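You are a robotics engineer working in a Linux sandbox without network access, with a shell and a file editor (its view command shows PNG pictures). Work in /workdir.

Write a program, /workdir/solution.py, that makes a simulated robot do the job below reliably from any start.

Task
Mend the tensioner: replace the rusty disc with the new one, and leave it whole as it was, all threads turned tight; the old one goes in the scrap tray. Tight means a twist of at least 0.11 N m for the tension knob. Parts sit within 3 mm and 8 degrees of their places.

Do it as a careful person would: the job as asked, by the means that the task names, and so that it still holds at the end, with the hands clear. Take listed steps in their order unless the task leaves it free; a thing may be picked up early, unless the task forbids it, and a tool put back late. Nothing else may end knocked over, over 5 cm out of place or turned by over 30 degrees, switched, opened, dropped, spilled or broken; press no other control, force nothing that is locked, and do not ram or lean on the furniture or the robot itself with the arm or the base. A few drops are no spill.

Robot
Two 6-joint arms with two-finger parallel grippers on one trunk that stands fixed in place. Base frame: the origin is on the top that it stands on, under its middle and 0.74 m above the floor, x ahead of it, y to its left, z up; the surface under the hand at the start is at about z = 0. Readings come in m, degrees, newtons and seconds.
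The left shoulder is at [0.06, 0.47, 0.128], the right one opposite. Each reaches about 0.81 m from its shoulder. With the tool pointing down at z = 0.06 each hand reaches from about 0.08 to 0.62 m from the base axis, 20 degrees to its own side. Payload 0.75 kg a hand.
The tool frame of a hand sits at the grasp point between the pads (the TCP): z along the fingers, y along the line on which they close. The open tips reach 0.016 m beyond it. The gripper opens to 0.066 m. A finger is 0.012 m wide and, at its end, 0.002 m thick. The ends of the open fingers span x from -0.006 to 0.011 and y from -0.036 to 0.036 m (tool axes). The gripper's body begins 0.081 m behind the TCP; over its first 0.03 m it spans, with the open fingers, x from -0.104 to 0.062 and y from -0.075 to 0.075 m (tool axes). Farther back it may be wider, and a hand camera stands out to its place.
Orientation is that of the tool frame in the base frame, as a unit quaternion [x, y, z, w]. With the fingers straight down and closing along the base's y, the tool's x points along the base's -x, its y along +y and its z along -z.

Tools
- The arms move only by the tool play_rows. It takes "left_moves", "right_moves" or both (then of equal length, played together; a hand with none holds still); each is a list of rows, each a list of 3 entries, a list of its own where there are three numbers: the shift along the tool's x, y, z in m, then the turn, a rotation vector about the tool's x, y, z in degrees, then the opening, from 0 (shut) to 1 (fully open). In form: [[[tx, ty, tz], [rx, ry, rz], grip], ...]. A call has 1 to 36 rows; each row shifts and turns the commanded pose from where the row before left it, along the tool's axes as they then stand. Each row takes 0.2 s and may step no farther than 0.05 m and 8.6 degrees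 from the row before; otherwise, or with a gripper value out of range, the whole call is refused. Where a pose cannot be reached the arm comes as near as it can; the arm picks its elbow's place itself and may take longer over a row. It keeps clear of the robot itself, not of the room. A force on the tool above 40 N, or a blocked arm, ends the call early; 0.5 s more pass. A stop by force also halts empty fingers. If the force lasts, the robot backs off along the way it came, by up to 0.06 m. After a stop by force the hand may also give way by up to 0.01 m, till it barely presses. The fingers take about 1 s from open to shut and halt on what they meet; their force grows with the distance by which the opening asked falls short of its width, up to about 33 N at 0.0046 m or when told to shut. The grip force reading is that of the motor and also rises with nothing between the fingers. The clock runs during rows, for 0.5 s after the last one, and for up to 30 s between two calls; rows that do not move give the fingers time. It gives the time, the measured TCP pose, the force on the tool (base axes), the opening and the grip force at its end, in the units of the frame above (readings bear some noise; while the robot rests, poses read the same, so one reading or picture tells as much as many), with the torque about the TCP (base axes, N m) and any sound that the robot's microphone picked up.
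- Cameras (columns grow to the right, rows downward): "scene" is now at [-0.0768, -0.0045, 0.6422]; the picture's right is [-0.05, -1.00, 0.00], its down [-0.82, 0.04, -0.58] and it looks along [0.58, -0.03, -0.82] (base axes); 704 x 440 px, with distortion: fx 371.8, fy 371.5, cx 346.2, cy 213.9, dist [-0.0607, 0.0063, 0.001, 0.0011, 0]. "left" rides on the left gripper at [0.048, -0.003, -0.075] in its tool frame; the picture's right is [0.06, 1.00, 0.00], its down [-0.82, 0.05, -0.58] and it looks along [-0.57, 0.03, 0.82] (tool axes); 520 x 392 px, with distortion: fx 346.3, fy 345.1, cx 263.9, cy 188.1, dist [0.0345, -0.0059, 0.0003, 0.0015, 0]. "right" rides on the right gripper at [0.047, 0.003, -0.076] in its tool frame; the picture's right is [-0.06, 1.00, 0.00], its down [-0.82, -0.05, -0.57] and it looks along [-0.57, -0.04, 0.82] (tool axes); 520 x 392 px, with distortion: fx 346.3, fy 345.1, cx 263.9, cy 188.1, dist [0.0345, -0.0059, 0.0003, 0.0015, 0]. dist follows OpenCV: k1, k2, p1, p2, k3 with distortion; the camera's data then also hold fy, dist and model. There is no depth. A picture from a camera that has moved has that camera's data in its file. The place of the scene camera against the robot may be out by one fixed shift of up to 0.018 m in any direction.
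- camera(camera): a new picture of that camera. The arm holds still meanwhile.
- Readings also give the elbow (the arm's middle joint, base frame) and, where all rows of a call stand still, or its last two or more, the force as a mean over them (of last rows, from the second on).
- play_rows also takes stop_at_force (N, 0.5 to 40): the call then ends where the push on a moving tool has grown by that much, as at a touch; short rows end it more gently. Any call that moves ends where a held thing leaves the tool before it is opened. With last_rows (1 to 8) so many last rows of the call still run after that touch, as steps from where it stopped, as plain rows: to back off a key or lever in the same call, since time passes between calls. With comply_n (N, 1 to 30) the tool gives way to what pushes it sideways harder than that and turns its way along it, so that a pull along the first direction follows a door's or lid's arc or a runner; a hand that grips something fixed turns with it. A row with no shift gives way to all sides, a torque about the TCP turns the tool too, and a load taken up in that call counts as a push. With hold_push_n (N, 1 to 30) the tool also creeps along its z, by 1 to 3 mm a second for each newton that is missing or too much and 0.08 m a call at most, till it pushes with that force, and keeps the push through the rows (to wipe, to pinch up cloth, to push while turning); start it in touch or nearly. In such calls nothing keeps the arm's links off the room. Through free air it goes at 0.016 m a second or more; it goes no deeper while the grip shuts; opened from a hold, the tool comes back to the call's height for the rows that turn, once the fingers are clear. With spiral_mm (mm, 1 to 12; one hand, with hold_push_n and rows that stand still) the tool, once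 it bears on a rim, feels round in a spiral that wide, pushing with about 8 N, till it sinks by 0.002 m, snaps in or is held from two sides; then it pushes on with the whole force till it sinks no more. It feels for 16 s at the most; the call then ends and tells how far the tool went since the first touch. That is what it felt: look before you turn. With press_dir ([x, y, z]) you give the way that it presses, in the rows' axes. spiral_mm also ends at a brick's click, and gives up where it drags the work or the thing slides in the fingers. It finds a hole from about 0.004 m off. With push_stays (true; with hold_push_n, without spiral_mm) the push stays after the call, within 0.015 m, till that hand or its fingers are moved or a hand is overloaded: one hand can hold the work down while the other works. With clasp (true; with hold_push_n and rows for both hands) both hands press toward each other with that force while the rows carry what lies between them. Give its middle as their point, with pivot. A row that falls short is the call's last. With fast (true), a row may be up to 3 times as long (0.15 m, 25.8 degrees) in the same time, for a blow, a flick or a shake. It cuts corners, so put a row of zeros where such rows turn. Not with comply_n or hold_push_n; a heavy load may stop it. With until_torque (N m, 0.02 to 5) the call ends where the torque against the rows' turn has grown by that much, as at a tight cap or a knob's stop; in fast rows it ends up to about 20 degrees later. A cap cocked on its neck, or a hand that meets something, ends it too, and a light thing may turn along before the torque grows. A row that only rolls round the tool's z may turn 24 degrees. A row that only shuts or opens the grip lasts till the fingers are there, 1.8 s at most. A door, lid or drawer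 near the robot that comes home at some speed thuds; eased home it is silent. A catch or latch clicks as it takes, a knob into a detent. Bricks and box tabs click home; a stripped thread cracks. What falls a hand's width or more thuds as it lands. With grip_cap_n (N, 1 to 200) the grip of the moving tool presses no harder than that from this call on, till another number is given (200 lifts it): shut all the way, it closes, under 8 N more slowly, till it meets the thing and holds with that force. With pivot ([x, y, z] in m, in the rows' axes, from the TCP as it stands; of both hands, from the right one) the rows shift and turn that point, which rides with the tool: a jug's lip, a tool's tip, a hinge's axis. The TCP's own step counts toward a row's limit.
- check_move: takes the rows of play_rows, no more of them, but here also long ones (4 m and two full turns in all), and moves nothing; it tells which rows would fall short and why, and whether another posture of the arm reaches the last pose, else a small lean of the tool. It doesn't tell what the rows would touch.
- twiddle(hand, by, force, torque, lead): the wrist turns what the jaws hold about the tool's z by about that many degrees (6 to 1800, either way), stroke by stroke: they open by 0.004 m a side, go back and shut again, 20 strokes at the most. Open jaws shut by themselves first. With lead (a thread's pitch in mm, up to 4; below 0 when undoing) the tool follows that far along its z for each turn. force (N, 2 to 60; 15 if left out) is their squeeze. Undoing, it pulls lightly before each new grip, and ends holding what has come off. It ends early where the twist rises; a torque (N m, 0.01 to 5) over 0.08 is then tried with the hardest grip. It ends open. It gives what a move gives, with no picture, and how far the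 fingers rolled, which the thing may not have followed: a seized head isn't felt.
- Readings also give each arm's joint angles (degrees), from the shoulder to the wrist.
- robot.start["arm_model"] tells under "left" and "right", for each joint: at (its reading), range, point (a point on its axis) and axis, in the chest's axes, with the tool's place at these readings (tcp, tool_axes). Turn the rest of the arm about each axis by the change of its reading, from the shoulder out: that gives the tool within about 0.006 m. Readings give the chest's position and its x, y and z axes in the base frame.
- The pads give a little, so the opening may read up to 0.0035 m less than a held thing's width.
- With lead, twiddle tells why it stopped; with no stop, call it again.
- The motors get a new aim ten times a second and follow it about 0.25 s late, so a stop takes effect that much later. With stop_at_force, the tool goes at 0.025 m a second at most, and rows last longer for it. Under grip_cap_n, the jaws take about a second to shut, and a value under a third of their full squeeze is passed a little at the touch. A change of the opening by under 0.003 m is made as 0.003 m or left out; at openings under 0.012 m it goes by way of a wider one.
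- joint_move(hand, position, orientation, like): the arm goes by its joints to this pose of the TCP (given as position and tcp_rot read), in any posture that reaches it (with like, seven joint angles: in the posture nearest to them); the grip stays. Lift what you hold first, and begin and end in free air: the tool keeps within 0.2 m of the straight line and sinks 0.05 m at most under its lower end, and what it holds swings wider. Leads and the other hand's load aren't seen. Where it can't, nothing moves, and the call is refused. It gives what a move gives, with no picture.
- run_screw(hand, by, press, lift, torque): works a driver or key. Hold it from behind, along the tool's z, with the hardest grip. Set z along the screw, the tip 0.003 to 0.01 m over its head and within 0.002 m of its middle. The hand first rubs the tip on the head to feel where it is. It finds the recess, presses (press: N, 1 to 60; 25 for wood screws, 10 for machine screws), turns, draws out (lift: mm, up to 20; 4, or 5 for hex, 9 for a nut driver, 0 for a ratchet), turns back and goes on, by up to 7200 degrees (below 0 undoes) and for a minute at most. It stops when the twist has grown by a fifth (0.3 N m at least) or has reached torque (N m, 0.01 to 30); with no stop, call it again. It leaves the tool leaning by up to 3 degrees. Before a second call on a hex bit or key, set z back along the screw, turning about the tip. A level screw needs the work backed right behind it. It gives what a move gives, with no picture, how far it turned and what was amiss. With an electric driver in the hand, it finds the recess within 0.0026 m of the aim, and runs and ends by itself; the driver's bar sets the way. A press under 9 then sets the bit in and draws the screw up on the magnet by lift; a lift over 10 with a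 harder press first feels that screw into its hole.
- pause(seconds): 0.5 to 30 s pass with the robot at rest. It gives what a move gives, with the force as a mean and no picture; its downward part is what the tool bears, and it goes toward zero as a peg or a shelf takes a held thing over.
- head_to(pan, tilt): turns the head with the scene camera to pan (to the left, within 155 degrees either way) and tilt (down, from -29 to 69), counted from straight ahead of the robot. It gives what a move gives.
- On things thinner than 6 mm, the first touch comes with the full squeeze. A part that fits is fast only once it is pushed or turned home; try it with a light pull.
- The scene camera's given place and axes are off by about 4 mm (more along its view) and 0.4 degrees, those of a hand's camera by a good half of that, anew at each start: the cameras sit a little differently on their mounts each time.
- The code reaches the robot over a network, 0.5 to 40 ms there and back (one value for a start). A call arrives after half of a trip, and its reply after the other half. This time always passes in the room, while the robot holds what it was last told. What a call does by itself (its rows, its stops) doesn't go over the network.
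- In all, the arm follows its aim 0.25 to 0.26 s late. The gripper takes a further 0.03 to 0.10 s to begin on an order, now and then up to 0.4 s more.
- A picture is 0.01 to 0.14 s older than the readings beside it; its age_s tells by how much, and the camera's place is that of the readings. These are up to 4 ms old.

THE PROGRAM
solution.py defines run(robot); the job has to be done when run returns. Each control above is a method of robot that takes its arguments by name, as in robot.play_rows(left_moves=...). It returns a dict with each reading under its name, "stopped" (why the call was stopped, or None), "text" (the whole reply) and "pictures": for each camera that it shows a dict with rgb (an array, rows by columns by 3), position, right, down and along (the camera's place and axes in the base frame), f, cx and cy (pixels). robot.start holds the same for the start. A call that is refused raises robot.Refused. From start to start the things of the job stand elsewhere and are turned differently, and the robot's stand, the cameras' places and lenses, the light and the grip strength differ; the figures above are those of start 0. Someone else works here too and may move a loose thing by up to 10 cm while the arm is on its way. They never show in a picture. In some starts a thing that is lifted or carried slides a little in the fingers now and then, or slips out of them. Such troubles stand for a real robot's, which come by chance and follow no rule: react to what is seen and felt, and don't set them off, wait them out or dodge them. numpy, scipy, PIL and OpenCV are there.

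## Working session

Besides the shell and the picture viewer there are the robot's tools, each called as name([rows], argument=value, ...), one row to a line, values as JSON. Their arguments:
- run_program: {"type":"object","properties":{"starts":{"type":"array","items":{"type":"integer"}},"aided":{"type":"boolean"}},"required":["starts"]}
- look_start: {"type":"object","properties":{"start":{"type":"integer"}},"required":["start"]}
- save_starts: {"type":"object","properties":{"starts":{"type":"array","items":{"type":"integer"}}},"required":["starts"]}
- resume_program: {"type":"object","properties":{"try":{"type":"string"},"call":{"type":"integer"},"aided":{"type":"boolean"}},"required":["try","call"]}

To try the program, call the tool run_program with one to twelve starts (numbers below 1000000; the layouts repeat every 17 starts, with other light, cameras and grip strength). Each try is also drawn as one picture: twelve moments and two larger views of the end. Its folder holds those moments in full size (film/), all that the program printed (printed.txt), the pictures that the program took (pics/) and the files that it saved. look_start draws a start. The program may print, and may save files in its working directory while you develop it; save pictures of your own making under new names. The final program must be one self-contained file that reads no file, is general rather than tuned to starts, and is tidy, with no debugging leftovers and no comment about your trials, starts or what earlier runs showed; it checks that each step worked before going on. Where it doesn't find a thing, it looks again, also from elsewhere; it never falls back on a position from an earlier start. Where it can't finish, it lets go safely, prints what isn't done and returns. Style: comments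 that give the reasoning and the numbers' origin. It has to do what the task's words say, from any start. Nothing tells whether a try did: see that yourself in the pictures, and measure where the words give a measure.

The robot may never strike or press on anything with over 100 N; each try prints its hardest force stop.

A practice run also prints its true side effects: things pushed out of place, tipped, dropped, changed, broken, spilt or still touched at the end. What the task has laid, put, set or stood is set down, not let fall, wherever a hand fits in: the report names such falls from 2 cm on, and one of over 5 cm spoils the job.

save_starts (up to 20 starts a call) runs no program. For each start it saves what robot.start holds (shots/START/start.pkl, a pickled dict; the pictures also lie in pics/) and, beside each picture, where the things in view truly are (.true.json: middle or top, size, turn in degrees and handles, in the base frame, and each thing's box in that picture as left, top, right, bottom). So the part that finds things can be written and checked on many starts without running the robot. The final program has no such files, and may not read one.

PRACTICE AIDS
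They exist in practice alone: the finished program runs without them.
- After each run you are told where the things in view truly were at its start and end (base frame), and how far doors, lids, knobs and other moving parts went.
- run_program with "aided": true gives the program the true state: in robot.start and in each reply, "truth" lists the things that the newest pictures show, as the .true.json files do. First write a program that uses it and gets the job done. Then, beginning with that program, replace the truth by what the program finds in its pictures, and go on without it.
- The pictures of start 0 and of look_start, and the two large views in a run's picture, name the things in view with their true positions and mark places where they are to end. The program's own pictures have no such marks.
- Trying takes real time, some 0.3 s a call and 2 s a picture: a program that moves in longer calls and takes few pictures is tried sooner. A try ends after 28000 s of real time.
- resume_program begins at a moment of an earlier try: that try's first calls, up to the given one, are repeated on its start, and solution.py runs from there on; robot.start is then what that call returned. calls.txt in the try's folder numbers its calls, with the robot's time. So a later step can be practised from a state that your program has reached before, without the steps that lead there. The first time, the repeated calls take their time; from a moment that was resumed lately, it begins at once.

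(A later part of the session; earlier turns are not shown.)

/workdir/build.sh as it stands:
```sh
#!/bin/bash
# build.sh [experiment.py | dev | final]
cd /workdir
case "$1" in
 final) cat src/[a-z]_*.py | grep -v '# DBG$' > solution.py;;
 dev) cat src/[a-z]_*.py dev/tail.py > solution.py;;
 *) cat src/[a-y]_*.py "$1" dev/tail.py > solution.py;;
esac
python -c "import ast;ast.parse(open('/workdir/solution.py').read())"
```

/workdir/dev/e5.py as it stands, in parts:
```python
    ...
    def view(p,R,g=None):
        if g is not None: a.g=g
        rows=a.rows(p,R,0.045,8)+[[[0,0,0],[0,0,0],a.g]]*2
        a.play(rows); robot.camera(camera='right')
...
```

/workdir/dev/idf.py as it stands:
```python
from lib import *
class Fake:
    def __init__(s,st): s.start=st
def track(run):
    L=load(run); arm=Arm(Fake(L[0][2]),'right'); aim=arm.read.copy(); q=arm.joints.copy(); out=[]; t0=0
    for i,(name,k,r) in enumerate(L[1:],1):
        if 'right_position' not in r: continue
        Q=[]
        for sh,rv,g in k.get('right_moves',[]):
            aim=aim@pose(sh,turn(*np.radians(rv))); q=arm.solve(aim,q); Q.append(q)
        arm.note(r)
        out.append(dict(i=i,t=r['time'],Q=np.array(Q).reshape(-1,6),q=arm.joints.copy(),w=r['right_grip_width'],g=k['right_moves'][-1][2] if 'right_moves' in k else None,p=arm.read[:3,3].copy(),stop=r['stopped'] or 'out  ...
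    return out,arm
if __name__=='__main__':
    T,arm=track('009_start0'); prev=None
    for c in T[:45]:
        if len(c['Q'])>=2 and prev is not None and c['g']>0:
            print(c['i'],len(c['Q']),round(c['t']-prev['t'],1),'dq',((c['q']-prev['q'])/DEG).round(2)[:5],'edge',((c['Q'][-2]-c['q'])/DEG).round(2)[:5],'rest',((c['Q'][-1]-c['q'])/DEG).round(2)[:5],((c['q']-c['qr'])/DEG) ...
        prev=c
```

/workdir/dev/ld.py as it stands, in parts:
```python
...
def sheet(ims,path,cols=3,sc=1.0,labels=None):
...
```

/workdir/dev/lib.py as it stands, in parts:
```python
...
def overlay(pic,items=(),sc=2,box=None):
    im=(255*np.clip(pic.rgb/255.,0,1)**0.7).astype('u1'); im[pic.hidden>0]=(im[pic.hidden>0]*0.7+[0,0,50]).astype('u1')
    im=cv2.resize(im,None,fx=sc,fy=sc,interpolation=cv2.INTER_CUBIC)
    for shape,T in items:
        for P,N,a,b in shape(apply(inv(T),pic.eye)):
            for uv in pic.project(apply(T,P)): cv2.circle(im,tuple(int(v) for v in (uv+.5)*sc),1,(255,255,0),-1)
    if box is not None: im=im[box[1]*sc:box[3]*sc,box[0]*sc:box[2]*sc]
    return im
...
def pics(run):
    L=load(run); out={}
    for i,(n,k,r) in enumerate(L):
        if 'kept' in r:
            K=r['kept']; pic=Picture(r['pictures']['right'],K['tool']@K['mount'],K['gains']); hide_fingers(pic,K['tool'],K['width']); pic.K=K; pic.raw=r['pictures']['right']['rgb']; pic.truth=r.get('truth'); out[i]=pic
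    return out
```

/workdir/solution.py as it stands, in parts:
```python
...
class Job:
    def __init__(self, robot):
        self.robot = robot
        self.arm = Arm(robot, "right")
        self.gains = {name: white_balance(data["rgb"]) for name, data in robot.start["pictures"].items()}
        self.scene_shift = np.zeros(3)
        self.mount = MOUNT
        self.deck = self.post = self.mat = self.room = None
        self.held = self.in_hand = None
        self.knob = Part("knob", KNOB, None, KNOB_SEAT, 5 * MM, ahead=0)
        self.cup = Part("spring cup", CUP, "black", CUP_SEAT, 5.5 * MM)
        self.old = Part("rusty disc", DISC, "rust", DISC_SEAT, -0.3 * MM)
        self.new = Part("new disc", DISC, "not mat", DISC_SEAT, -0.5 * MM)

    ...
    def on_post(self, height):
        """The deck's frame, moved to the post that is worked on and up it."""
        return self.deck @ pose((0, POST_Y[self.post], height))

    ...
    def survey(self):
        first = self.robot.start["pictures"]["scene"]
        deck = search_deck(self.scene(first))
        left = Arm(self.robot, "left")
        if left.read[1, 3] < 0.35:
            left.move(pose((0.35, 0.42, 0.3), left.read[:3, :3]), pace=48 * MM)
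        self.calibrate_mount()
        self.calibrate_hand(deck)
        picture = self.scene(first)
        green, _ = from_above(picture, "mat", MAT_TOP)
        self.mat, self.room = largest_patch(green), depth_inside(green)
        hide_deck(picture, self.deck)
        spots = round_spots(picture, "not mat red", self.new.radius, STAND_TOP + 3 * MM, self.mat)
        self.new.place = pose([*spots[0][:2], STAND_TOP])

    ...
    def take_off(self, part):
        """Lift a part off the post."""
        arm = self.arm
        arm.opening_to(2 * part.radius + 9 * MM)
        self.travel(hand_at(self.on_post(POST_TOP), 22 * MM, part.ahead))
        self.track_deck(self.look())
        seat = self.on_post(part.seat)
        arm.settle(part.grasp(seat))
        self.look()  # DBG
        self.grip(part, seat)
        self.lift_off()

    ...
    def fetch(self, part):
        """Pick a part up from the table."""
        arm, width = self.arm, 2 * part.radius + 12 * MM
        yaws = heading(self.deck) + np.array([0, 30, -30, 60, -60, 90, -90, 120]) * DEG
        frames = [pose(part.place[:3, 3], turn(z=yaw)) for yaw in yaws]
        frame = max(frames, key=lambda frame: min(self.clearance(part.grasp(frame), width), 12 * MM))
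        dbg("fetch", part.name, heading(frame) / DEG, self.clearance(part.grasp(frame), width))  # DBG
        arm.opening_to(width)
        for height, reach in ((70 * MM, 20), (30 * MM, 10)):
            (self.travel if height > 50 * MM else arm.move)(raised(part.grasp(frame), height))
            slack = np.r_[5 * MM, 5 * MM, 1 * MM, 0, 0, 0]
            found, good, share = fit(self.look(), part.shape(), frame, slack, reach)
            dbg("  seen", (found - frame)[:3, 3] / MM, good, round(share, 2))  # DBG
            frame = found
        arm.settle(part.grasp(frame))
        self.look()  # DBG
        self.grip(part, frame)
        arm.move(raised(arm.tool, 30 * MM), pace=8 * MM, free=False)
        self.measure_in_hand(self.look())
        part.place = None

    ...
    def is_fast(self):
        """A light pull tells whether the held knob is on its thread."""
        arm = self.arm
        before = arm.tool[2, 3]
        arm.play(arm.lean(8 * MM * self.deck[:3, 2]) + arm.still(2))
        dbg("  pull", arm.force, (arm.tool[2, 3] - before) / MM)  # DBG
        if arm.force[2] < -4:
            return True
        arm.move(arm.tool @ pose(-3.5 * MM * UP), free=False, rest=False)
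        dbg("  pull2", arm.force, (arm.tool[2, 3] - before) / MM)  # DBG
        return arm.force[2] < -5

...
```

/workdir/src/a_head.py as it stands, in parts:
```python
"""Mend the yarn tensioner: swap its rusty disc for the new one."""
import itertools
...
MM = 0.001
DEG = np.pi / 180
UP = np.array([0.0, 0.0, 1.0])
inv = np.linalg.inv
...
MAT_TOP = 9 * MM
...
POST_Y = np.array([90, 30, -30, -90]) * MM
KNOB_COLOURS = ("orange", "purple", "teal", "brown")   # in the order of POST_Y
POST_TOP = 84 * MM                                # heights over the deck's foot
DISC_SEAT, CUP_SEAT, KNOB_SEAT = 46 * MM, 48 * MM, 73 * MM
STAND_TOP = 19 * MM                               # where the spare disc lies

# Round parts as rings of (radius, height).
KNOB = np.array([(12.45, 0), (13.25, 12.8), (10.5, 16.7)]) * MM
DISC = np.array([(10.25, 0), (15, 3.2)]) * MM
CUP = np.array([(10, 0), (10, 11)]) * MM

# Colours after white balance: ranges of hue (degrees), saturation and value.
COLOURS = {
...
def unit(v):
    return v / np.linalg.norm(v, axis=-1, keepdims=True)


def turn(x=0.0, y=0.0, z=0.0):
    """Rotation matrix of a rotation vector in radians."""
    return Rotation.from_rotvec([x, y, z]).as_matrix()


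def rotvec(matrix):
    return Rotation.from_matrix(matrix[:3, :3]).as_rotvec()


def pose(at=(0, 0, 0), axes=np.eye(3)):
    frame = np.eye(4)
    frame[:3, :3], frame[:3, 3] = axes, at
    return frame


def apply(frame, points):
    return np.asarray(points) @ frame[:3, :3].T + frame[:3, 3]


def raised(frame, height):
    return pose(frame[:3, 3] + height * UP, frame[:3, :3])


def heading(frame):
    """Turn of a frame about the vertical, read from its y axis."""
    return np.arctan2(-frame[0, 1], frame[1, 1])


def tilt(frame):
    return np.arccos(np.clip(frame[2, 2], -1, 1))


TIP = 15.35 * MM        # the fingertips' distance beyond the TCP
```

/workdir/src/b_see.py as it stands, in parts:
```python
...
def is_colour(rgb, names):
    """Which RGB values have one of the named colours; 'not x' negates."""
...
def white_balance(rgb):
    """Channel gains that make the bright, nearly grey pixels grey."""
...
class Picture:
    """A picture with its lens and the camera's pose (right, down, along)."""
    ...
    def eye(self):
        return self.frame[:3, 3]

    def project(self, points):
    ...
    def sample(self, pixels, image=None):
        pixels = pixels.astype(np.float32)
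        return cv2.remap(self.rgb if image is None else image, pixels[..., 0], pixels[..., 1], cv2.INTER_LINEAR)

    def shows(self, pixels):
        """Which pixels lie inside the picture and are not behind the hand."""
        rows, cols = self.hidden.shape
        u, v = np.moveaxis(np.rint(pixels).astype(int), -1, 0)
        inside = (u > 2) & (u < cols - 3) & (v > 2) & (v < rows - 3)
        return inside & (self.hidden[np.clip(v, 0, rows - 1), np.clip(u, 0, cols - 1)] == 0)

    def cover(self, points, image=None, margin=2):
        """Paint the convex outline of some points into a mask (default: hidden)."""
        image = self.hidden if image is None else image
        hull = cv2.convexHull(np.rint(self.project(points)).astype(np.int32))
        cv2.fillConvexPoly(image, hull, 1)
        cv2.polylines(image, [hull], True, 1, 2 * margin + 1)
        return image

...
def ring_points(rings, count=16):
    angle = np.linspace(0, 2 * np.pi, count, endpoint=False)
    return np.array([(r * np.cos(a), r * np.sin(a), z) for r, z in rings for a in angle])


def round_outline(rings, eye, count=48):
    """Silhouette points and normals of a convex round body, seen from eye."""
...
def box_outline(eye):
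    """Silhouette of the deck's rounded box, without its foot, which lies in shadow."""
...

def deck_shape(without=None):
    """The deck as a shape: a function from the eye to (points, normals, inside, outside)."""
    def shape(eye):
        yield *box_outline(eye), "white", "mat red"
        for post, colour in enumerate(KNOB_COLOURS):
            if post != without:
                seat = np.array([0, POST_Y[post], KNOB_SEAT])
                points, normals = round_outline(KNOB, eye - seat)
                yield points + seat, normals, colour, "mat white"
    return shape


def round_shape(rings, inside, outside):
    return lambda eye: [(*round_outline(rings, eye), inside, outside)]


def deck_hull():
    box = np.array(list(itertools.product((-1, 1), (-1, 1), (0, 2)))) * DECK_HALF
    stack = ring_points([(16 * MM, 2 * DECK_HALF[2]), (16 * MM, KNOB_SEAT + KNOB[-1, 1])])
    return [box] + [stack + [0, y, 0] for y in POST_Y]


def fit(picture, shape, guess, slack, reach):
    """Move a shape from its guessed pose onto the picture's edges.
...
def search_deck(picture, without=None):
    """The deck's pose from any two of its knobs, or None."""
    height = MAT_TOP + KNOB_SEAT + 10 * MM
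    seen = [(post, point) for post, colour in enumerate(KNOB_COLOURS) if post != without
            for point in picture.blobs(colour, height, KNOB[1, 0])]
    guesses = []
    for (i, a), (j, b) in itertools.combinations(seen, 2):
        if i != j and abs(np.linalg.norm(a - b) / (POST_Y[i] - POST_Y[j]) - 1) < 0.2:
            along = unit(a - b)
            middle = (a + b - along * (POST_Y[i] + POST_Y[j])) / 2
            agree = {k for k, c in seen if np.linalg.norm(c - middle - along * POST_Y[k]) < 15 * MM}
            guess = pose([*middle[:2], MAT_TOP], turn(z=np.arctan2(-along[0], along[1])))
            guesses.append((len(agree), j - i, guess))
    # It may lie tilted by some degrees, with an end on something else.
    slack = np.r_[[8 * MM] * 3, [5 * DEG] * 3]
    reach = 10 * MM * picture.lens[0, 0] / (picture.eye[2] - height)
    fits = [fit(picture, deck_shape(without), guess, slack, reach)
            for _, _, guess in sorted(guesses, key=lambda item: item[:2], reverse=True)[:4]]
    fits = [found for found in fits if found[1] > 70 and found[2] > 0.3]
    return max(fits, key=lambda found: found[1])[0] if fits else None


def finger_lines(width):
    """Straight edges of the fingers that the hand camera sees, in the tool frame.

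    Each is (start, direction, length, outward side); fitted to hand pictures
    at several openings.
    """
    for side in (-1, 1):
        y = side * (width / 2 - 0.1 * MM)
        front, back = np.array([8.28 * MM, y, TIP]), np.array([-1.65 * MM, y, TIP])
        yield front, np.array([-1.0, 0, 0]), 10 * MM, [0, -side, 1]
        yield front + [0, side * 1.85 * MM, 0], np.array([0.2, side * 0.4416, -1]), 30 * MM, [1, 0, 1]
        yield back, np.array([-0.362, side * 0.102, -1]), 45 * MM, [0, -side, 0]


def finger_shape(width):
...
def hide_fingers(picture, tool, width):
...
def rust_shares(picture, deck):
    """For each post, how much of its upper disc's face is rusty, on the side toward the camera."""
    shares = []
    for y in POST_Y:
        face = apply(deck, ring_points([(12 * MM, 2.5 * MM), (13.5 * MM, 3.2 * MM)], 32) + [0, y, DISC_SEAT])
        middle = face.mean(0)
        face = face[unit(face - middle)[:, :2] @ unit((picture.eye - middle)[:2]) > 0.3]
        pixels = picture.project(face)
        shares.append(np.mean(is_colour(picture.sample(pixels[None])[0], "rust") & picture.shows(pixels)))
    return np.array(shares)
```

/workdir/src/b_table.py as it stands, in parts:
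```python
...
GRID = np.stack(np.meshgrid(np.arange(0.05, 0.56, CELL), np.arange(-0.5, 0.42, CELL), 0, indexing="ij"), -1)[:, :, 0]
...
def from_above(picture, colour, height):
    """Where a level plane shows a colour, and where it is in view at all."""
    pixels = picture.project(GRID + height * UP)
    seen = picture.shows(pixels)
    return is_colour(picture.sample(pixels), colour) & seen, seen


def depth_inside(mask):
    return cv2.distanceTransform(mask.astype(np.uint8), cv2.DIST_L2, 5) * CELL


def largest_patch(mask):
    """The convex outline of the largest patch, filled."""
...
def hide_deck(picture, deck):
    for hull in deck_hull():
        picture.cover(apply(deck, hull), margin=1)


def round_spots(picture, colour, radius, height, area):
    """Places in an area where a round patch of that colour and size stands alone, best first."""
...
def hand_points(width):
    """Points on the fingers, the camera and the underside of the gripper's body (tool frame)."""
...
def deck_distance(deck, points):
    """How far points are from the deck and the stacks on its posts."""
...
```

```bash
cd /workdir && cat > /tmp/v10.py <<'E'
import sys; sys.path.insert(0,'/workdir/dev')
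from idf import *
CS=np.array([(10,0),(10,11),(7,25)])*MM
ims=[];lab=[]
for run,idx in (('011_start13',[80,121,123,127,130,132]),('011_start6',[125,127,132,137]),('011_start1',[82,84])):
    P=pics(run)
    for k in idx:
        k=min(P,key=lambda a:abs(a-k)); p=P[k]
        if p.K['held']=='spring cup': T=p.K['tool']@p.K['in_hand']
        else:
            S=pickle.loads(__import__('zlib').decompress(open(f'/workdir/runs/{run}/state5.z','rb').read())); T=S['cup']['__part']['place']
        sh=round_shape(CS,'not mat','mat')
        f,g,s=fit(p,sh,T,np.r_[4*MM,4*MM,1*MM,0,0,0],10)
        c=p.project(apply(f,[0,0,0.01])).astype(int); r=int(0.022*346/np.linalg.norm(p.eye-f[:3,3]))
        sc=max(2,int(round(220/r))); im=overlay(p,[(sh,f)],sc,(max(c[0]-r,0),max(c[1]-r,0),c[0]+r,c[1]+r)); ims.append(cv2.resize(im,(440,440))); lab.append(f'{run[4:]} {k} {g} {s:.2f}')
sheet(ims,'/tmp/a.png',4,1,lab)
E
python /tmp/v10.py
```

```text
(no output)
```

View /tmp/a.png

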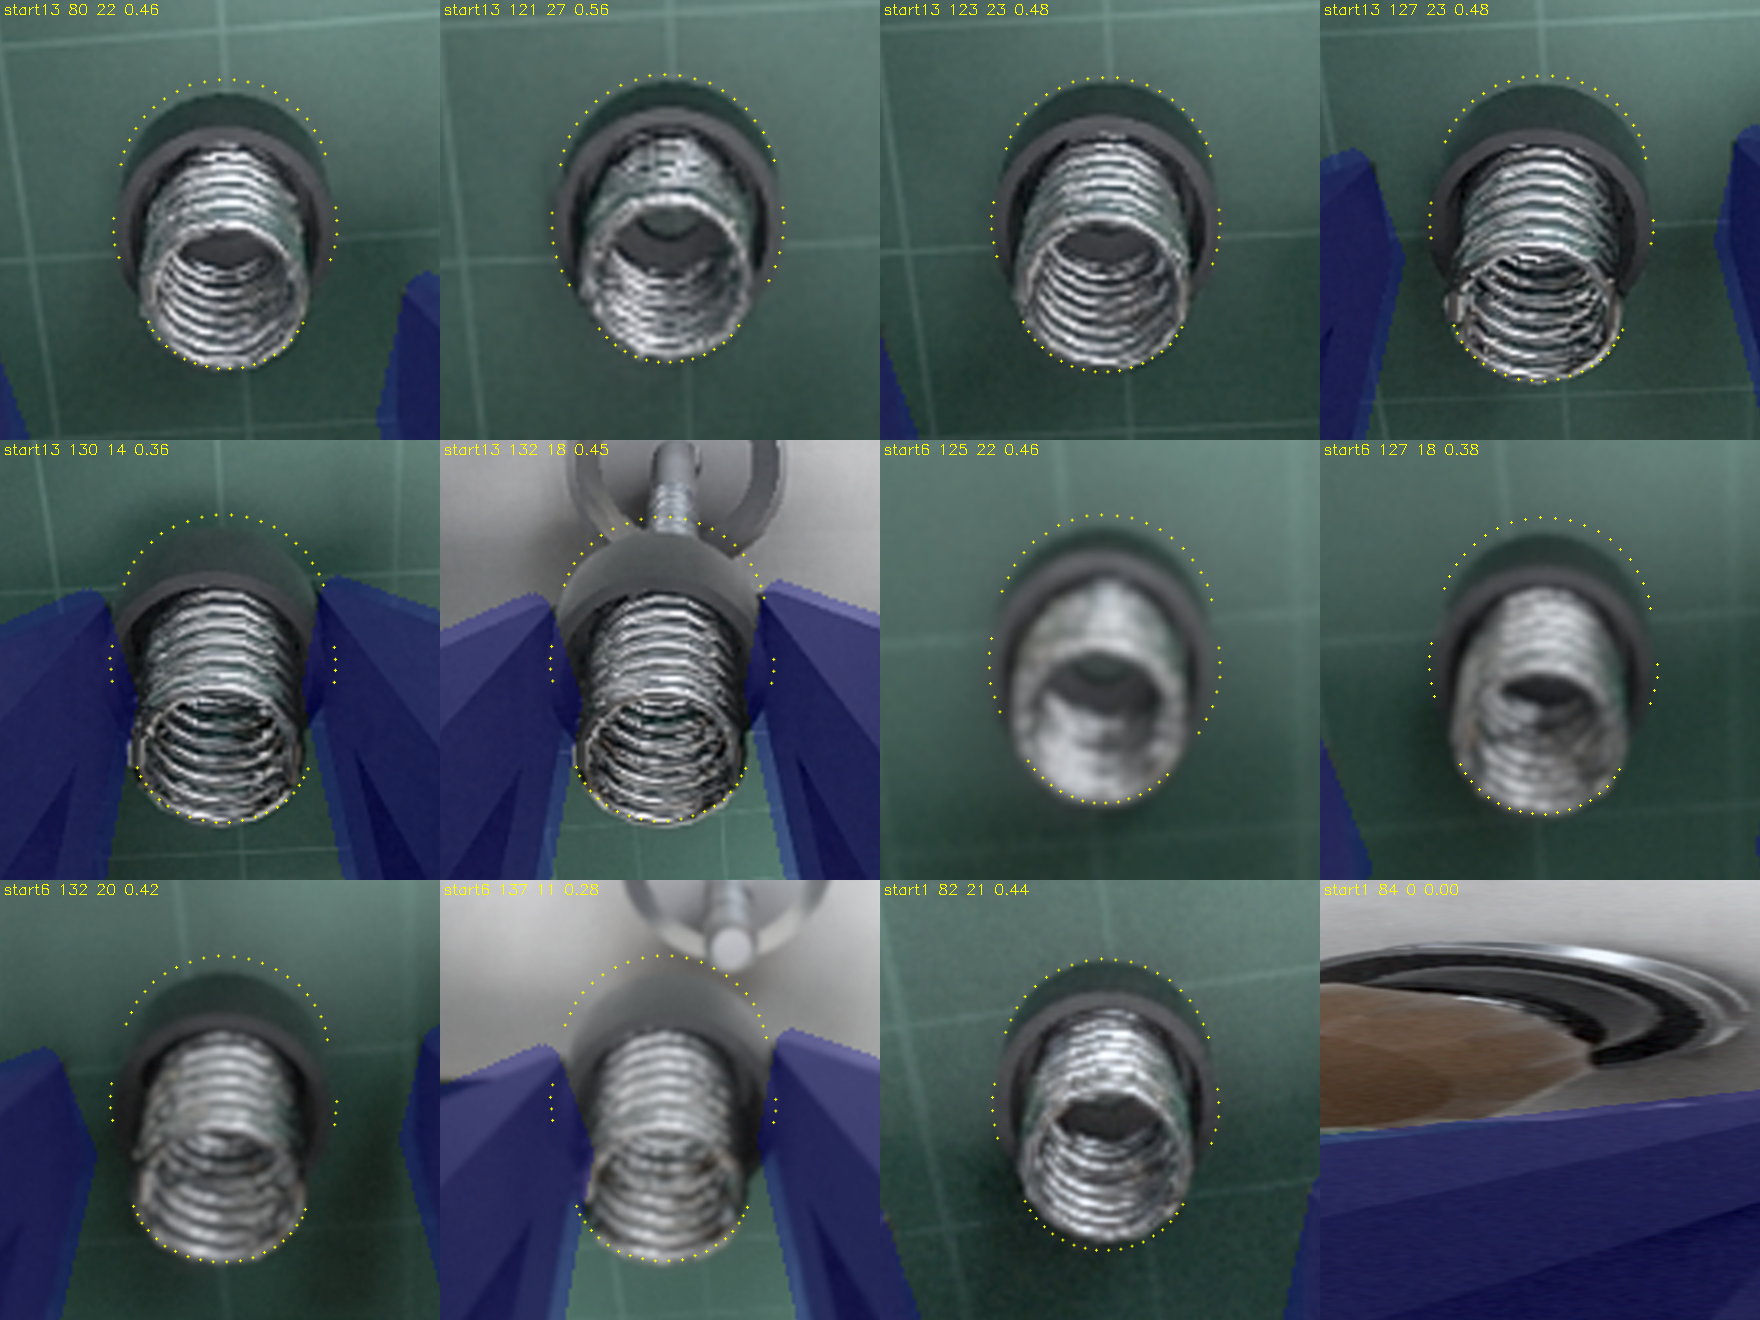

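```bash
cd /workdir && cat > /tmp/v11.py <<'E'
import sys,zlib; sys.path.insert(0,'/workdir/dev')
from idf import *
data=[]
for run in ('011_start13','011_start6','011_start1'):
    P=pics(run); S=pickle.loads(zlib.decompress(open(f'/workdir/runs/{run}/state5.z','rb').read())); T0=S['cup']['__part']['place']
    for k,p in P.items():
        if p.K['held']=='spring cup' and p.K['width']>0.015: data.append((run,k,p,p.K['tool']@p.K['in_hand'],'held'))
        elif p.K['held'] is None and np.linalg.norm((p.K['tool']-T0)[:2,3])<0.01 and k>70 and not(run=='011_start1' and k>90): data.append((run,k,p,T0,'mat'))
for r1 in (9.6,9.8,10):
  for r2,z2 in ((6.6,23.5),(6.6,24.3),(6.6,25),(6.3,24.3),(6.9,24.3),(6.9,23.5),(6.3,25)):
    sh=round_shape(np.array([(r1,11),(r2,z2)])*MM,'not mat','mat')
    R=[fit(p,sh,T,np.r_[4*MM,4*MM,.3*MM,0,0,0],10) for run,k,p,T,w in data if w=='mat']
    print(r1,r2,z2,[r[1] for r in R],sum(r[1] for r in R))
sh=round_shape(np.array([(9.8,11),(6.6,24.3)])*MM,'not mat','mat')
for run,k,p,T,w in data:
    f,g,s=fit(p,sh,T,np.r_[3*MM,3*MM if w=='mat' else .3*MM,1*MM,0,0,0],10); print(run,k,w,((inv(T)@f)[:3,3]/MM).round(2),g,round(s,2))
E
python /tmp/v11.py
```

```text
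9.6 6.6 23.5 [21, 37, 26, 19, 26, 26, 23, 16, 22] 216
9.6 6.6 24.3 [26, 35, 30, 22, 31, 30, 31, 24, 23] 252
9.6 6.6 25 [29, 36, 26, 20, 33, 30, 32, 26, 22] 254
9.6 6.3 24.3 [22, 36, 24, 18, 27, 26, 22, 19, 21] 215
9.6 6.9 24.3 [31, 39, 31, 20, 34, 33, 34, 30, 23] 275
9.6 6.9 23.5 [28, 36, 32, 21, 33, 30, 32, 27, 26] 265
9.6 6.3 25 [27, 37, 30, 20, 30, 29, 28, 23, 24] 248
9.8 6.6 23.5 [25, 36, 31, 20, 27, 30, 27, 19, 24] 239
9.8 6.6 24.3 [28, 37, 31, 22, 32, 30, 32, 29, 22] 263
9.8 6.6 25 [27, 36, 27, 18, 29, 32, 27, 25, 19] 240
9.8 6.3 24.3 [24, 36, 32, 19, 28, 29, 27, 19, 22] 236
9.8 6.9 24.3 [30, 39, 27, 20, 30, 31, 29, 27, 18] 251
9.8 6.9 23.5 [29, 36, 32, 20, 34, 29, 32, 30, 21] 263
9.8 6.3 25 [28, 37, 29, 20, 30, 30, 30, 23, 21] 248
10 6.6 23.5 [26, 33, 30, 21, 29, 31, 28, 24, 24] 246
10 6.6 24.3 [25, 38, 27, 19, 31, 28, 27, 26, 20] 241
10 6.6 25 [25, 37, 19, 22, 25, 28, 26, 25, 21] 228
10 6.3 24.3 [27, 35, 29, 17, 29, 31, 27, 25, 23] 243
10 6.9 24.3 [26, 29, 21, 19, 26, 30, 26, 26, 20] 223
10 6.9 23.5 [30, 38, 28, 20, 32, 29, 29, 28, 21] 255
10 6.3 25 [25, 38, 26, 19, 30, 29, 26, 24, 22] 239
011_start13 74 held [ 0.42 -0.   -0.14] 17 0.49
011_start13 76 held [ 0.29  0.42 -0.12] 17 0.47
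011_start13 80 mat [0.61 0.42 0.08] 29 0.6
011_start13 121 mat [ 0.42  1.36 -0.12] 37 0.77
011_start13 123 mat [ 0.63  0.65 -0.17] 31 0.65
011_start13 127 mat [ 1.24 -0.05 -0.25] 22 0.46
011_start13 130 held [ 0.49  0.23 -0.1 ] 14 0.39
011_start13 132 held [0.27 0.07 0.3 ] 16 0.44
011_start13 137 held [ 0.48 -0.05  0.28] 15 0.43
011_start13 139 held [0.57 0.23 0.02] 12 0.33
011_start6 72 held [-0.18  0.15  0.01] 13 0.36
011_start6 74 held [-0.22  0.1  -0.08] 21 0.58
011_start6 78 mat [-0.08  0.12 -0.16] 32 0.67
011_start6 125 mat [ 0.31  2.   -0.04] 30 0.62
011_start6 127 mat [0.15 2.16 0.07] 31 0.65
011_start6 132 mat [0.17 2.03 0.33] 27 0.56
011_start6 135 held [-0.63 -0.18  0.3 ] 19 0.53
011_start6 137 held [-0.43 -0.09 -0.01] 13 0.36
011_start6 142 held [-0.53 -0.16  0.12] 14 0.39
011_start6 144 held [-0.44 -0.22  0.12] 14 0.38
011_start1 76 held [-0.94 -0.12  0.07] 16 0.46
011_start1 78 held [-1.    0.26  0.27] 16 0.44
011_start1 82 mat [-0.71 -0.03 -0.53] 22 0.46
```

```bash
cd /workdir && cat > /tmp/v12.py <<'E'
import sys,zlib; sys.path.insert(0,'/workdir/dev')
from idf import *
data=[]
for run in ('011_start13','011_start6','011_start1','011_start4'):
    P=pics(run); S=pickle.loads(zlib.decompress(open(f'/workdir/runs/{run}/state3.z','rb').read())); T0=S['knob']['__part']['place']
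    for k,p in P.items():
        if p.K['held']=='knob' and p.K['width']>0.02 and k<156: data.append((run,k,p,p.K['tool']@p.K['in_hand'],'held'))
        elif p.K['held'] is None and np.linalg.norm((p.K['tool']-T0)[:2,3])<0.01 and k>50 and not(run=='011_start1' and k>90): data.append((run,k,p,T0,'mat'))
ims=[];lab=[]
sh=round_shape(KNOB,'teal','mat white')
for run,k,p,T,w in data:
    f,g,s=fit(p,sh,T,np.r_[3*MM,3*MM if w=='mat' else .3*MM,.3*MM,0,0,0],10); print(run,k,w,((inv(T)@f)[:3,3]/MM).round(2),g,round(s,2))
    c=p.project(apply(f,[0,0,0.008])).astype(int); r=int(0.02*346/np.linalg.norm(p.eye-f[:3,3]))
    sc=max(2,int(round(220/r))); im=overlay(p,[(sh,f)],sc,(max(c[0]-r,0),max(c[1]-r,0),c[0]+r,c[1]+r)); ims.append(cv2.resize(im,(380,380))); lab.append(f'{run[4:]} {k} {g} {s:.2f}')
sheet(ims[:15],'/tmp/a.png',5,1,lab)
E
python /tmp/v12.py
```

```text
011_start13 61 held [ 1.55 -0.1  -0.03] 22 0.63
011_start13 63 held [1.42 0.01 0.24] 17 0.49
011_start13 67 mat [1.41 0.46 0.19] 28 0.58
011_start13 145 mat [0.39 0.55 0.09] 38 0.79
011_start13 147 mat [1.04 0.48 0.16] 33 0.69
011_start13 151 mat [ 2.   -0.    0.32] 26 0.54
011_start13 154 held [0.95 0.07 0.27] 22 0.63
011_start6 59 held [ 2.37  0.19 -0.2 ] 14 0.4
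011_start6 61 held [1.81 0.01 0.06] 19 0.54
011_start6 65 mat [1.87 0.08 0.18] 35 0.73
011_start6 150 mat [2.08 2.06 0.06] 43 0.9
011_start6 152 mat [2.55 2.14 0.19] 35 0.73
011_start6 157 mat [2.58 2.2  0.3 ] 31 0.65
011_start1 61 held [ 1.18  0.11 -0.27] 15 0.43
011_start1 63 held [0.97 0.1  0.25] 17 0.49
011_start1 67 mat [0.35 0.36 0.06] 38 0.79
011_start4 62 held [ 0.06  0.1  -0.26] 13 0.37
011_start4 64 held [-0.08 -0.05  0.28] 20 0.57
011_start4 68 mat [0.25 0.09 0.02] 37 0.77
011_start4 150 mat [ 1.21 -0.02  0.03] 42 0.88
011_start4 152 mat [ 0.74 -0.28  0.04] 40 0.83
011_start4 157 mat [ 0.39 -0.31  0.11] 25 0.52
```

View /tmp/a.png

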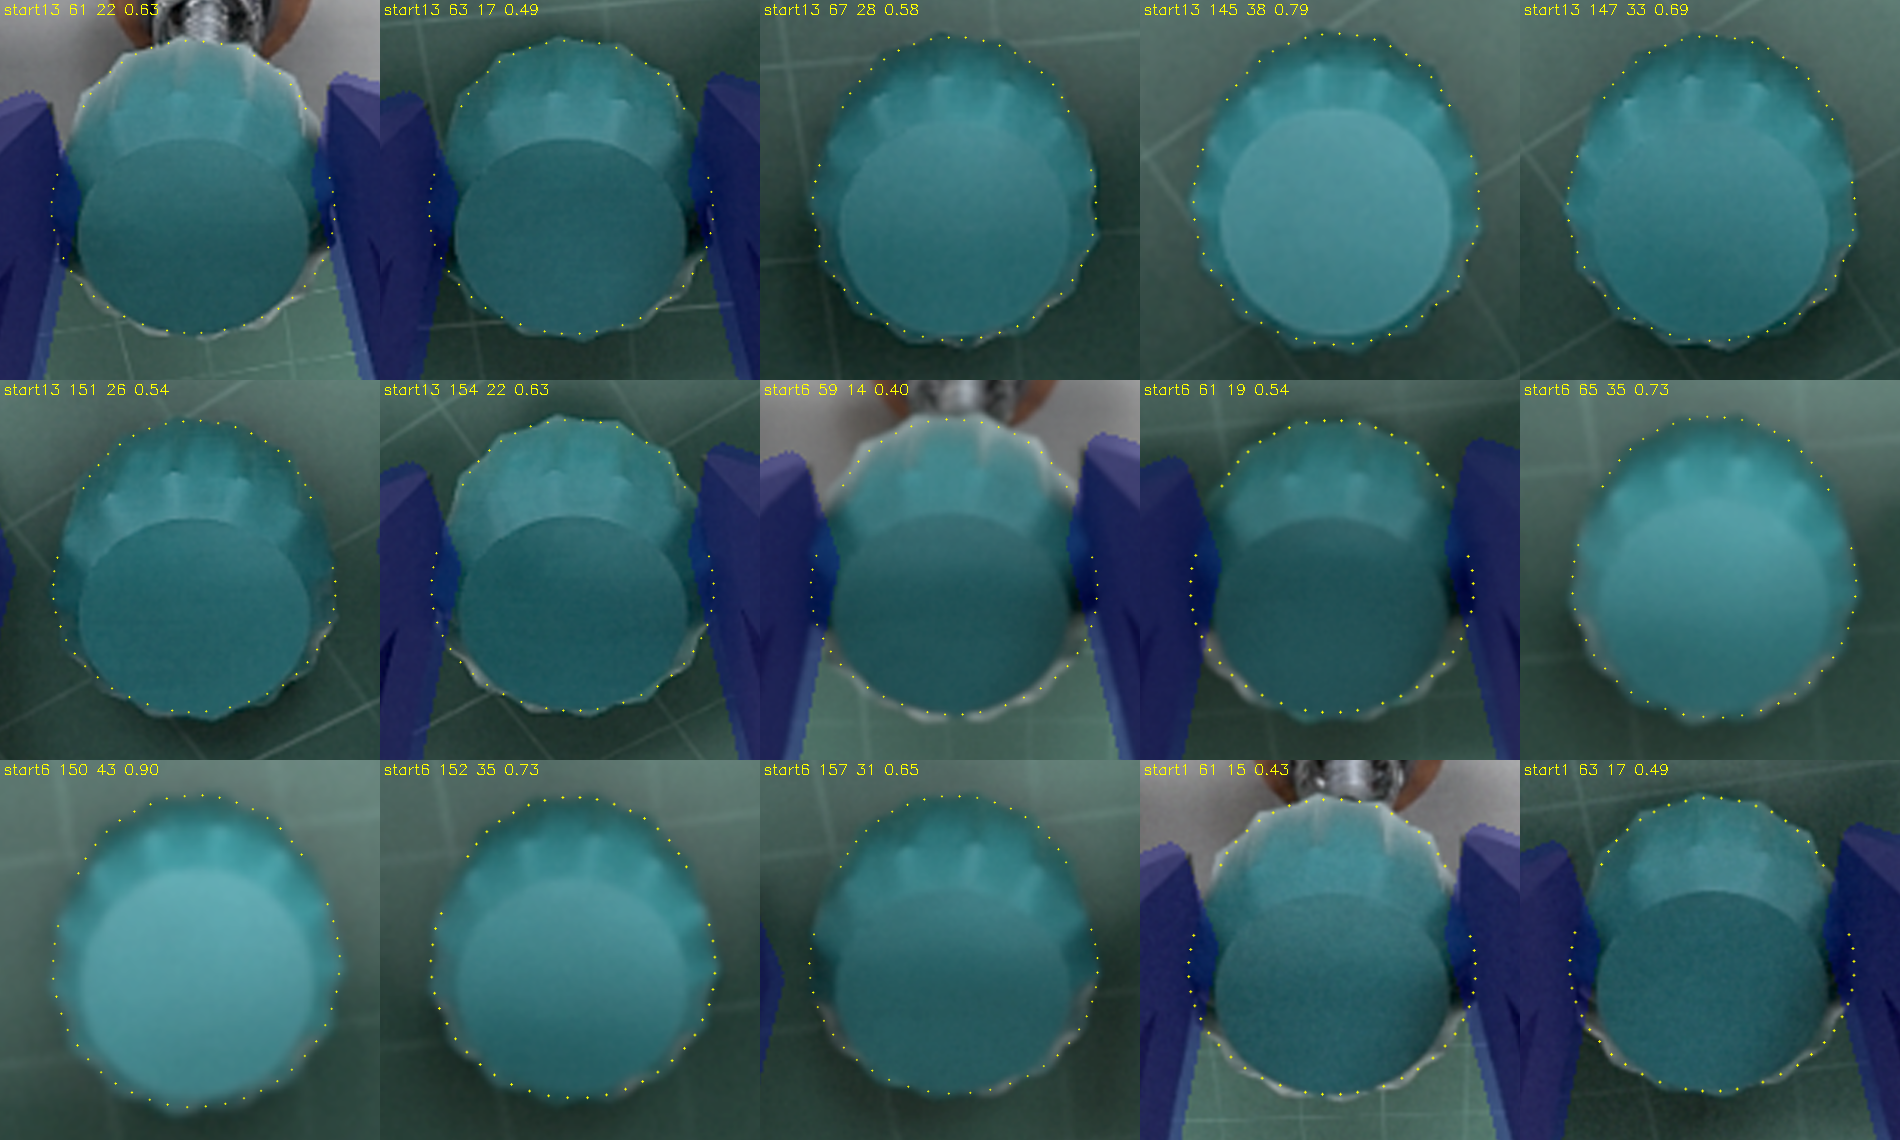

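```bash
cd /workdir && mkdir -p old && cp -r src old/src_v1 && python - <<'E'
import re
p='/workdir/src/a_head.py'; s=open(p).read()
s=s.replace('''POST_TOP = 84 * MM                                # heights over the deck's foot
DISC_SEAT, CUP_SEAT, KNOB_SEAT = 46 * MM, 48 * MM, 73 * MM
STAND_TOP = 19 * MM                               # where the spare disc lies
''','''POST_TOP = 84 * MM                                # heights over the deck's foot
DISC_SEAT, CUP_SEAT, KNOB_SEAT = 46 * MM, 48 * MM, 73 * MM
KNOB_FREE = 79 * MM                               # the knob at the end of its thread
PITCH = 1 * MM
STAND_TOP = 19 * MM                               # where the spare disc lies
TRAY_FLOOR, TRAY_RIM = 13 * MM, 29 * MM
''')
s=s.replace('''CUP = np.array([(10, 0), (10, 11)]) * MM
''','''# The cup's wall mirrors the mat, so it is known by its rim and the spring in it.
CUP = np.array([(9.7, 11), (6.8, 24.2)]) * MM
''')
s=s.replace('''def tilt(frame):
    return np.arccos(np.clip(frame[2, 2], -1, 1))


TIP = 15.35 * MM        # the fingertips' distance beyond the TCP
''','''def tilt(frame):
    return np.arccos(np.clip(frame[2, 2], -1, 1))


def between(start, end, part):
    """The pose a part of the way from one pose to another."""
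    spin = rotvec(inv(start) @ end)
    return pose(start[:3, 3] + part * (end - start)[:3, 3], start[:3, :3] @ turn(*(part * spin)))


def apart(a, b):
    """Level distance between points."""
    return np.linalg.norm((a - b)[..., :2], axis=-1)


''')
s=s.replace('''# Colours after white''','''# The fingertips: how far beyond the TCP, and their middle along the tool's x.
TIP, PAD = 15.35 * MM, 3.3 * MM

# Colours after white''')
open(p,'w').write(s)

p='/workdir/src/b_see.py'; s=open(p).read()
s=s.replace('''def deck_shape(without=None):
    """The deck as a shape: a function from the eye to (points, normals, inside, outside)."""
    def shape(eye):
        yield *box_outline(eye), "white", "mat red"
        for post, colour in enumerate(KNOB_COLOURS):
            if post != without:
                seat = np.array([0, POST_Y[post], KNOB_SEAT])
                points, normals = round_outline(KNOB, eye - seat)
                yield points + seat, normals, colour, "mat white"
    return shape
''','''def knob_seats(post=None, height=None):
    """Colour and place of each knob; that of one post is at another height, or off."""
    heights = [height if k == post else KNOB_SEAT for k in range(len(POST_Y))]
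    return [(colour, np.array([0, y, z])) for colour, y, z in zip(KNOB_COLOURS, POST_Y, heights) if z]


def deck_shape(knobs):
    """The deck as a shape: a function from the eye to (points, normals, inside, outside)."""
    def shape(eye):
        yield *box_outline(eye), "white", "mat red"
        for colour, seat in knobs:
            points, normals = round_outline(KNOB, eye - seat)
            yield points + seat, normals, colour, "mat white"
    return shape
''')
s=s.replace("fit(picture, deck_shape(without), guess","fit(picture, deck_shape(knob_seats(without)), guess")
s=s.replace('''    def cover(self''','''    def share(self, points, colour):
        """The share of the points in view that show a colour; nan if hardly any are in view."""
        pixels = self.project(points)
        seen = self.shows(pixels)
        return is_colour(self.sample(pixels[None])[0], colour)[seen].mean() if seen.sum() > 3 else np.nan

    def cover(self''')
s=s.replace('''        pixels = picture.project(face)
        shares.append(np.mean(is_colour(picture.sample(pixels[None])[0], "rust") & picture.shows(pixels)))
    return np.array(shares)''','''        shares.append(picture.share(face, "rust"))
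    return np.nan_to_num(shares)''')
open(p,'w').write(s)
E
cat > src/c_arm.py <<'E'
# ---------------------------------------------------------------------------
# Moving: the joints are soft and have friction, so each trails its command by
# an angle that depends on the way it turns. That lag is learnt on the way and
# added to the commands.
# ---------------------------------------------------------------------------
FULL_OPENING = 66 * MM
DOWNWARD = np.diag([-1.0, 1.0, -1.0])    # tool axes in an upright thing's frame
DRIVEN = [0, 1, 3, 4, 5, 6]              # the six real joints among the seven listed
# Per joint, from commanded against read angles: half the width of its dead
# band, and how its middle shifts per metre that the hand is farther out than 0.3 m.
DEAD_BAND = np.array([0.18, 1.05, 0.38, 0.17, 0.22, 0.25]) * DEG
SAG = np.array([0, -3.5, 0.9, 0, 0, 0]) * DEG
BEARS = 4.5                              # N; a free hand reads up to about 3


class Hitch(Exception):
    """Something did not go as planned; the step may be tried again."""


class Arm:
    def __init__(self, robot, side):
        self.robot, self.side = robot, side
        model, chest = robot.start["arm_model"][side], np.array(robot.start["chest position"])
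        self.zero = np.radians(model["at"])[DRIVEN]
        self.points = np.array(model["point"])[DRIVEN] + chest
        self.axes = unit(np.array(model["axis"])[DRIVEN])
        self.home = pose(model["tcp"] + chest, Rotation.from_matrix(np.transpose(model["tool_axes"])).as_matrix())
        self.shoulder = self.points[1]
        # The true hand is turned about its TCP and shifted against the readings.
        self.skew, self.shift = np.eye(3), np.zeros(3)
        # Per joint: the middle and half width of its dead band, and their covariance.
        self.lag = np.c_[np.zeros(6), DEAD_BAND]
        self.doubt = np.tile(np.diag([0.25 * DEG, 0.07 * DEG]) ** 2, (6, 1, 1))
        self.note(robot.start)
        self.aim, self.opening = self.read, 1.0

    def note(self, reply):
        def value(name):
            return reply[f"{self.side}_{name}"]
        self.reply = reply
        self.read = pose(value("position"), Rotation.from_quat(value("tcp_rot")).as_matrix())
        self.joints = self.solve(self.read, np.radians(value("joint angles"))[DRIVEN])
        self.width = value("grip_width")
        self.force, self.torque = np.array(value("contact_force")), np.array(value("ft_torque"))

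    @property
    def tool(self):
        """Where the hand truly is."""
        return pose(self.read[:3, 3] + self.shift, self.skew @ self.read[:3, :3])

    def as_read(self, frame):
        return pose(frame[:3, 3] - self.shift, self.skew.T @ frame[:3, :3])

    def forward(self, joints):
        """The tool's pose and the Jacobian at some joint angles."""
        frame, lines = np.eye(4), []
        for point, axis, angle in zip(self.points, self.axes, joints - self.zero):
            lines.append((apply(frame, point), frame[:3, :3] @ axis))
            axes = cv2.Rodrigues(axis * angle)[0]
            frame = frame @ pose(point - axes @ point, axes)
        frame = frame @ self.home
        origins, axes = np.moveaxis(lines, 1, 0)
        return frame, np.c_[np.cross(axes, frame[:3, 3] - origins), axes].T

    def solve(self, frame, joints):
        for _ in range(25):
            now, jacobian = self.forward(joints)
            miss = np.r_[frame[:3, 3] - now[:3, 3], rotvec(frame[:3, :3] @ now[:3, :3].T)]
            if np.abs(miss).max() < 1e-5:
                break
            step = np.linalg.solve(jacobian.T @ jacobian + 1e-6 * np.eye(6), jacobian.T @ miss)
            joints = joints + np.clip(step, -0.3, 0.3)
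        return joints

    def stretch(self, goal):
        """From shoulder to wrist: 0.606 m with the arm straight, 0.57 with the elbow at 40 degrees."""
        return np.linalg.norm(apply(goal @ inv(self.home), self.points[4]) - self.shoulder)

    def reaches(self, goal):
        """Whether the arm gets to a pose without meeting the robot or a joint's end."""
        step = inv(self.aim) @ self.as_read(goal)
        row = [step[:3, 3].tolist(), (rotvec(step) / DEG).tolist(), self.opening]
        return "fall short" not in self.robot.check_move(**{f"{self.side}_moves": [row]})["text"]

    def command(self, joints, way=0):
        """The pose to command so that the joints come to these angles, turning this way."""
        out = apart(self.forward(joints)[0][:3, 3], self.shoulder) - 0.3
        return self.forward(joints + SAG * out + self.lag[:, 0] + way * self.lag[:, 1])[0]

    def play(self, rows, **options):
        """Play rows; False if one of the options stopped them."""
        for first in range(0, len(rows), 36):
            self.note(self.robot.play_rows(**{f"{self.side}_moves": rows[first:first + 36]}, **options))
            stopped, short = self.reply["stopped"], "out of reach" in self.reply["text"]
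            if stopped or short or "hold_push_n" in options:
                # A stop sets the command to the measured pose; otherwise it is only guessed.
                self.aim = self.read if stopped else self.command(self.joints)
                self.doubt[:, 0, 0] += ((0.15 if stopped else 0.6) * DEG) ** 2
            if short or (stopped and ("limit" in stopped or "block" in stopped)):
                raise Hitch(f"the {self.side} arm did not get through")
            if stopped:
                return False
        return True

    def rows_to(self, goal):
        """Rows that take the command to a pose."""
        shift, spin = apply(inv(self.aim), goal[:3, 3]), rotvec(inv(self.aim) @ goal)
        count = int(max(np.linalg.norm(shift) / 0.049, np.linalg.norm(spin) / (8.5 * DEG))) + 1
        self.aim = goal
        return [[(turn(*(-spin * k / count)) @ shift / count).tolist(), (spin / count / DEG).tolist(), self.opening]
                for k in range(count)]

    def move(self, *goals, pace=35 * MM, free=True, rest=True):
        """Go straight from goal to goal, by pace a row at most.

        free: nothing is touched, so what is missing at the end is lag to learn.
        rest: end in the middle of the dead band, where the joints do not creep.
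        """
        if max(map(self.stretch, goals)) > 0.59:
            raise Hitch(f"a place is too far for the {self.side} arm")
        rows, joints, here = [], self.joints, self.read
        for goal in map(self.as_read, goals):
            shift, spin = (goal - here)[:3, 3], rotvec(inv(here) @ goal)
            count = int(1.5 * max(np.linalg.norm(shift) / pace, np.linalg.norm(spin) / (7.5 * DEG))) + 2
            for part in np.linspace(0, 1, count + 1)[1:]:
                ahead = self.solve(between(here, goal, part * part * (3 - 2 * part)), joints)   # eased
                way = np.clip((ahead - joints) / (0.02 * DEG), -1, 1)
                joints = ahead
                rows += self.rows_to(self.command(joints, way))
            here = goal
        rows += self.still() + (self.rows_to(self.command(joints)) if rest else [])
        travel = np.linalg.norm((here - self.read)[:3, 3])
        self.doubt += np.diag([0.02 * DEG + travel * 0.8 * DEG, 0.005 * DEG + travel * 0.3 * DEG]) ** 2
        if self.play(rows) and free:
            for k in np.flatnonzero(np.abs(way) > 0.9):        # a Kalman step for each joint that ran
                seen = np.array([1, way[k]])
                gain = self.doubt[k] @ seen / (seen @ self.doubt[k] @ seen + (0.14 * DEG) ** 2)
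                self.lag[k] += gain * np.clip(joints[k] - self.joints[k], -1 * DEG, 1 * DEG)
                self.doubt[k] -= np.outer(gain, seen @ self.doubt[k])
        dbg("       move", self.side[0], len(rows), self.miss(goals[-1]) / MM, "F", self.force, "" if free else "*")  # DBG

    def miss(self, goal):
        return (goal - self.tool)[:3, 3]

    def settle(self, goal, within=1 * MM, tries=4):
        """Go to a pose in free air and correct until the readings agree."""
        for _ in range(tries):
            if np.linalg.norm(self.miss(goal)) < within:
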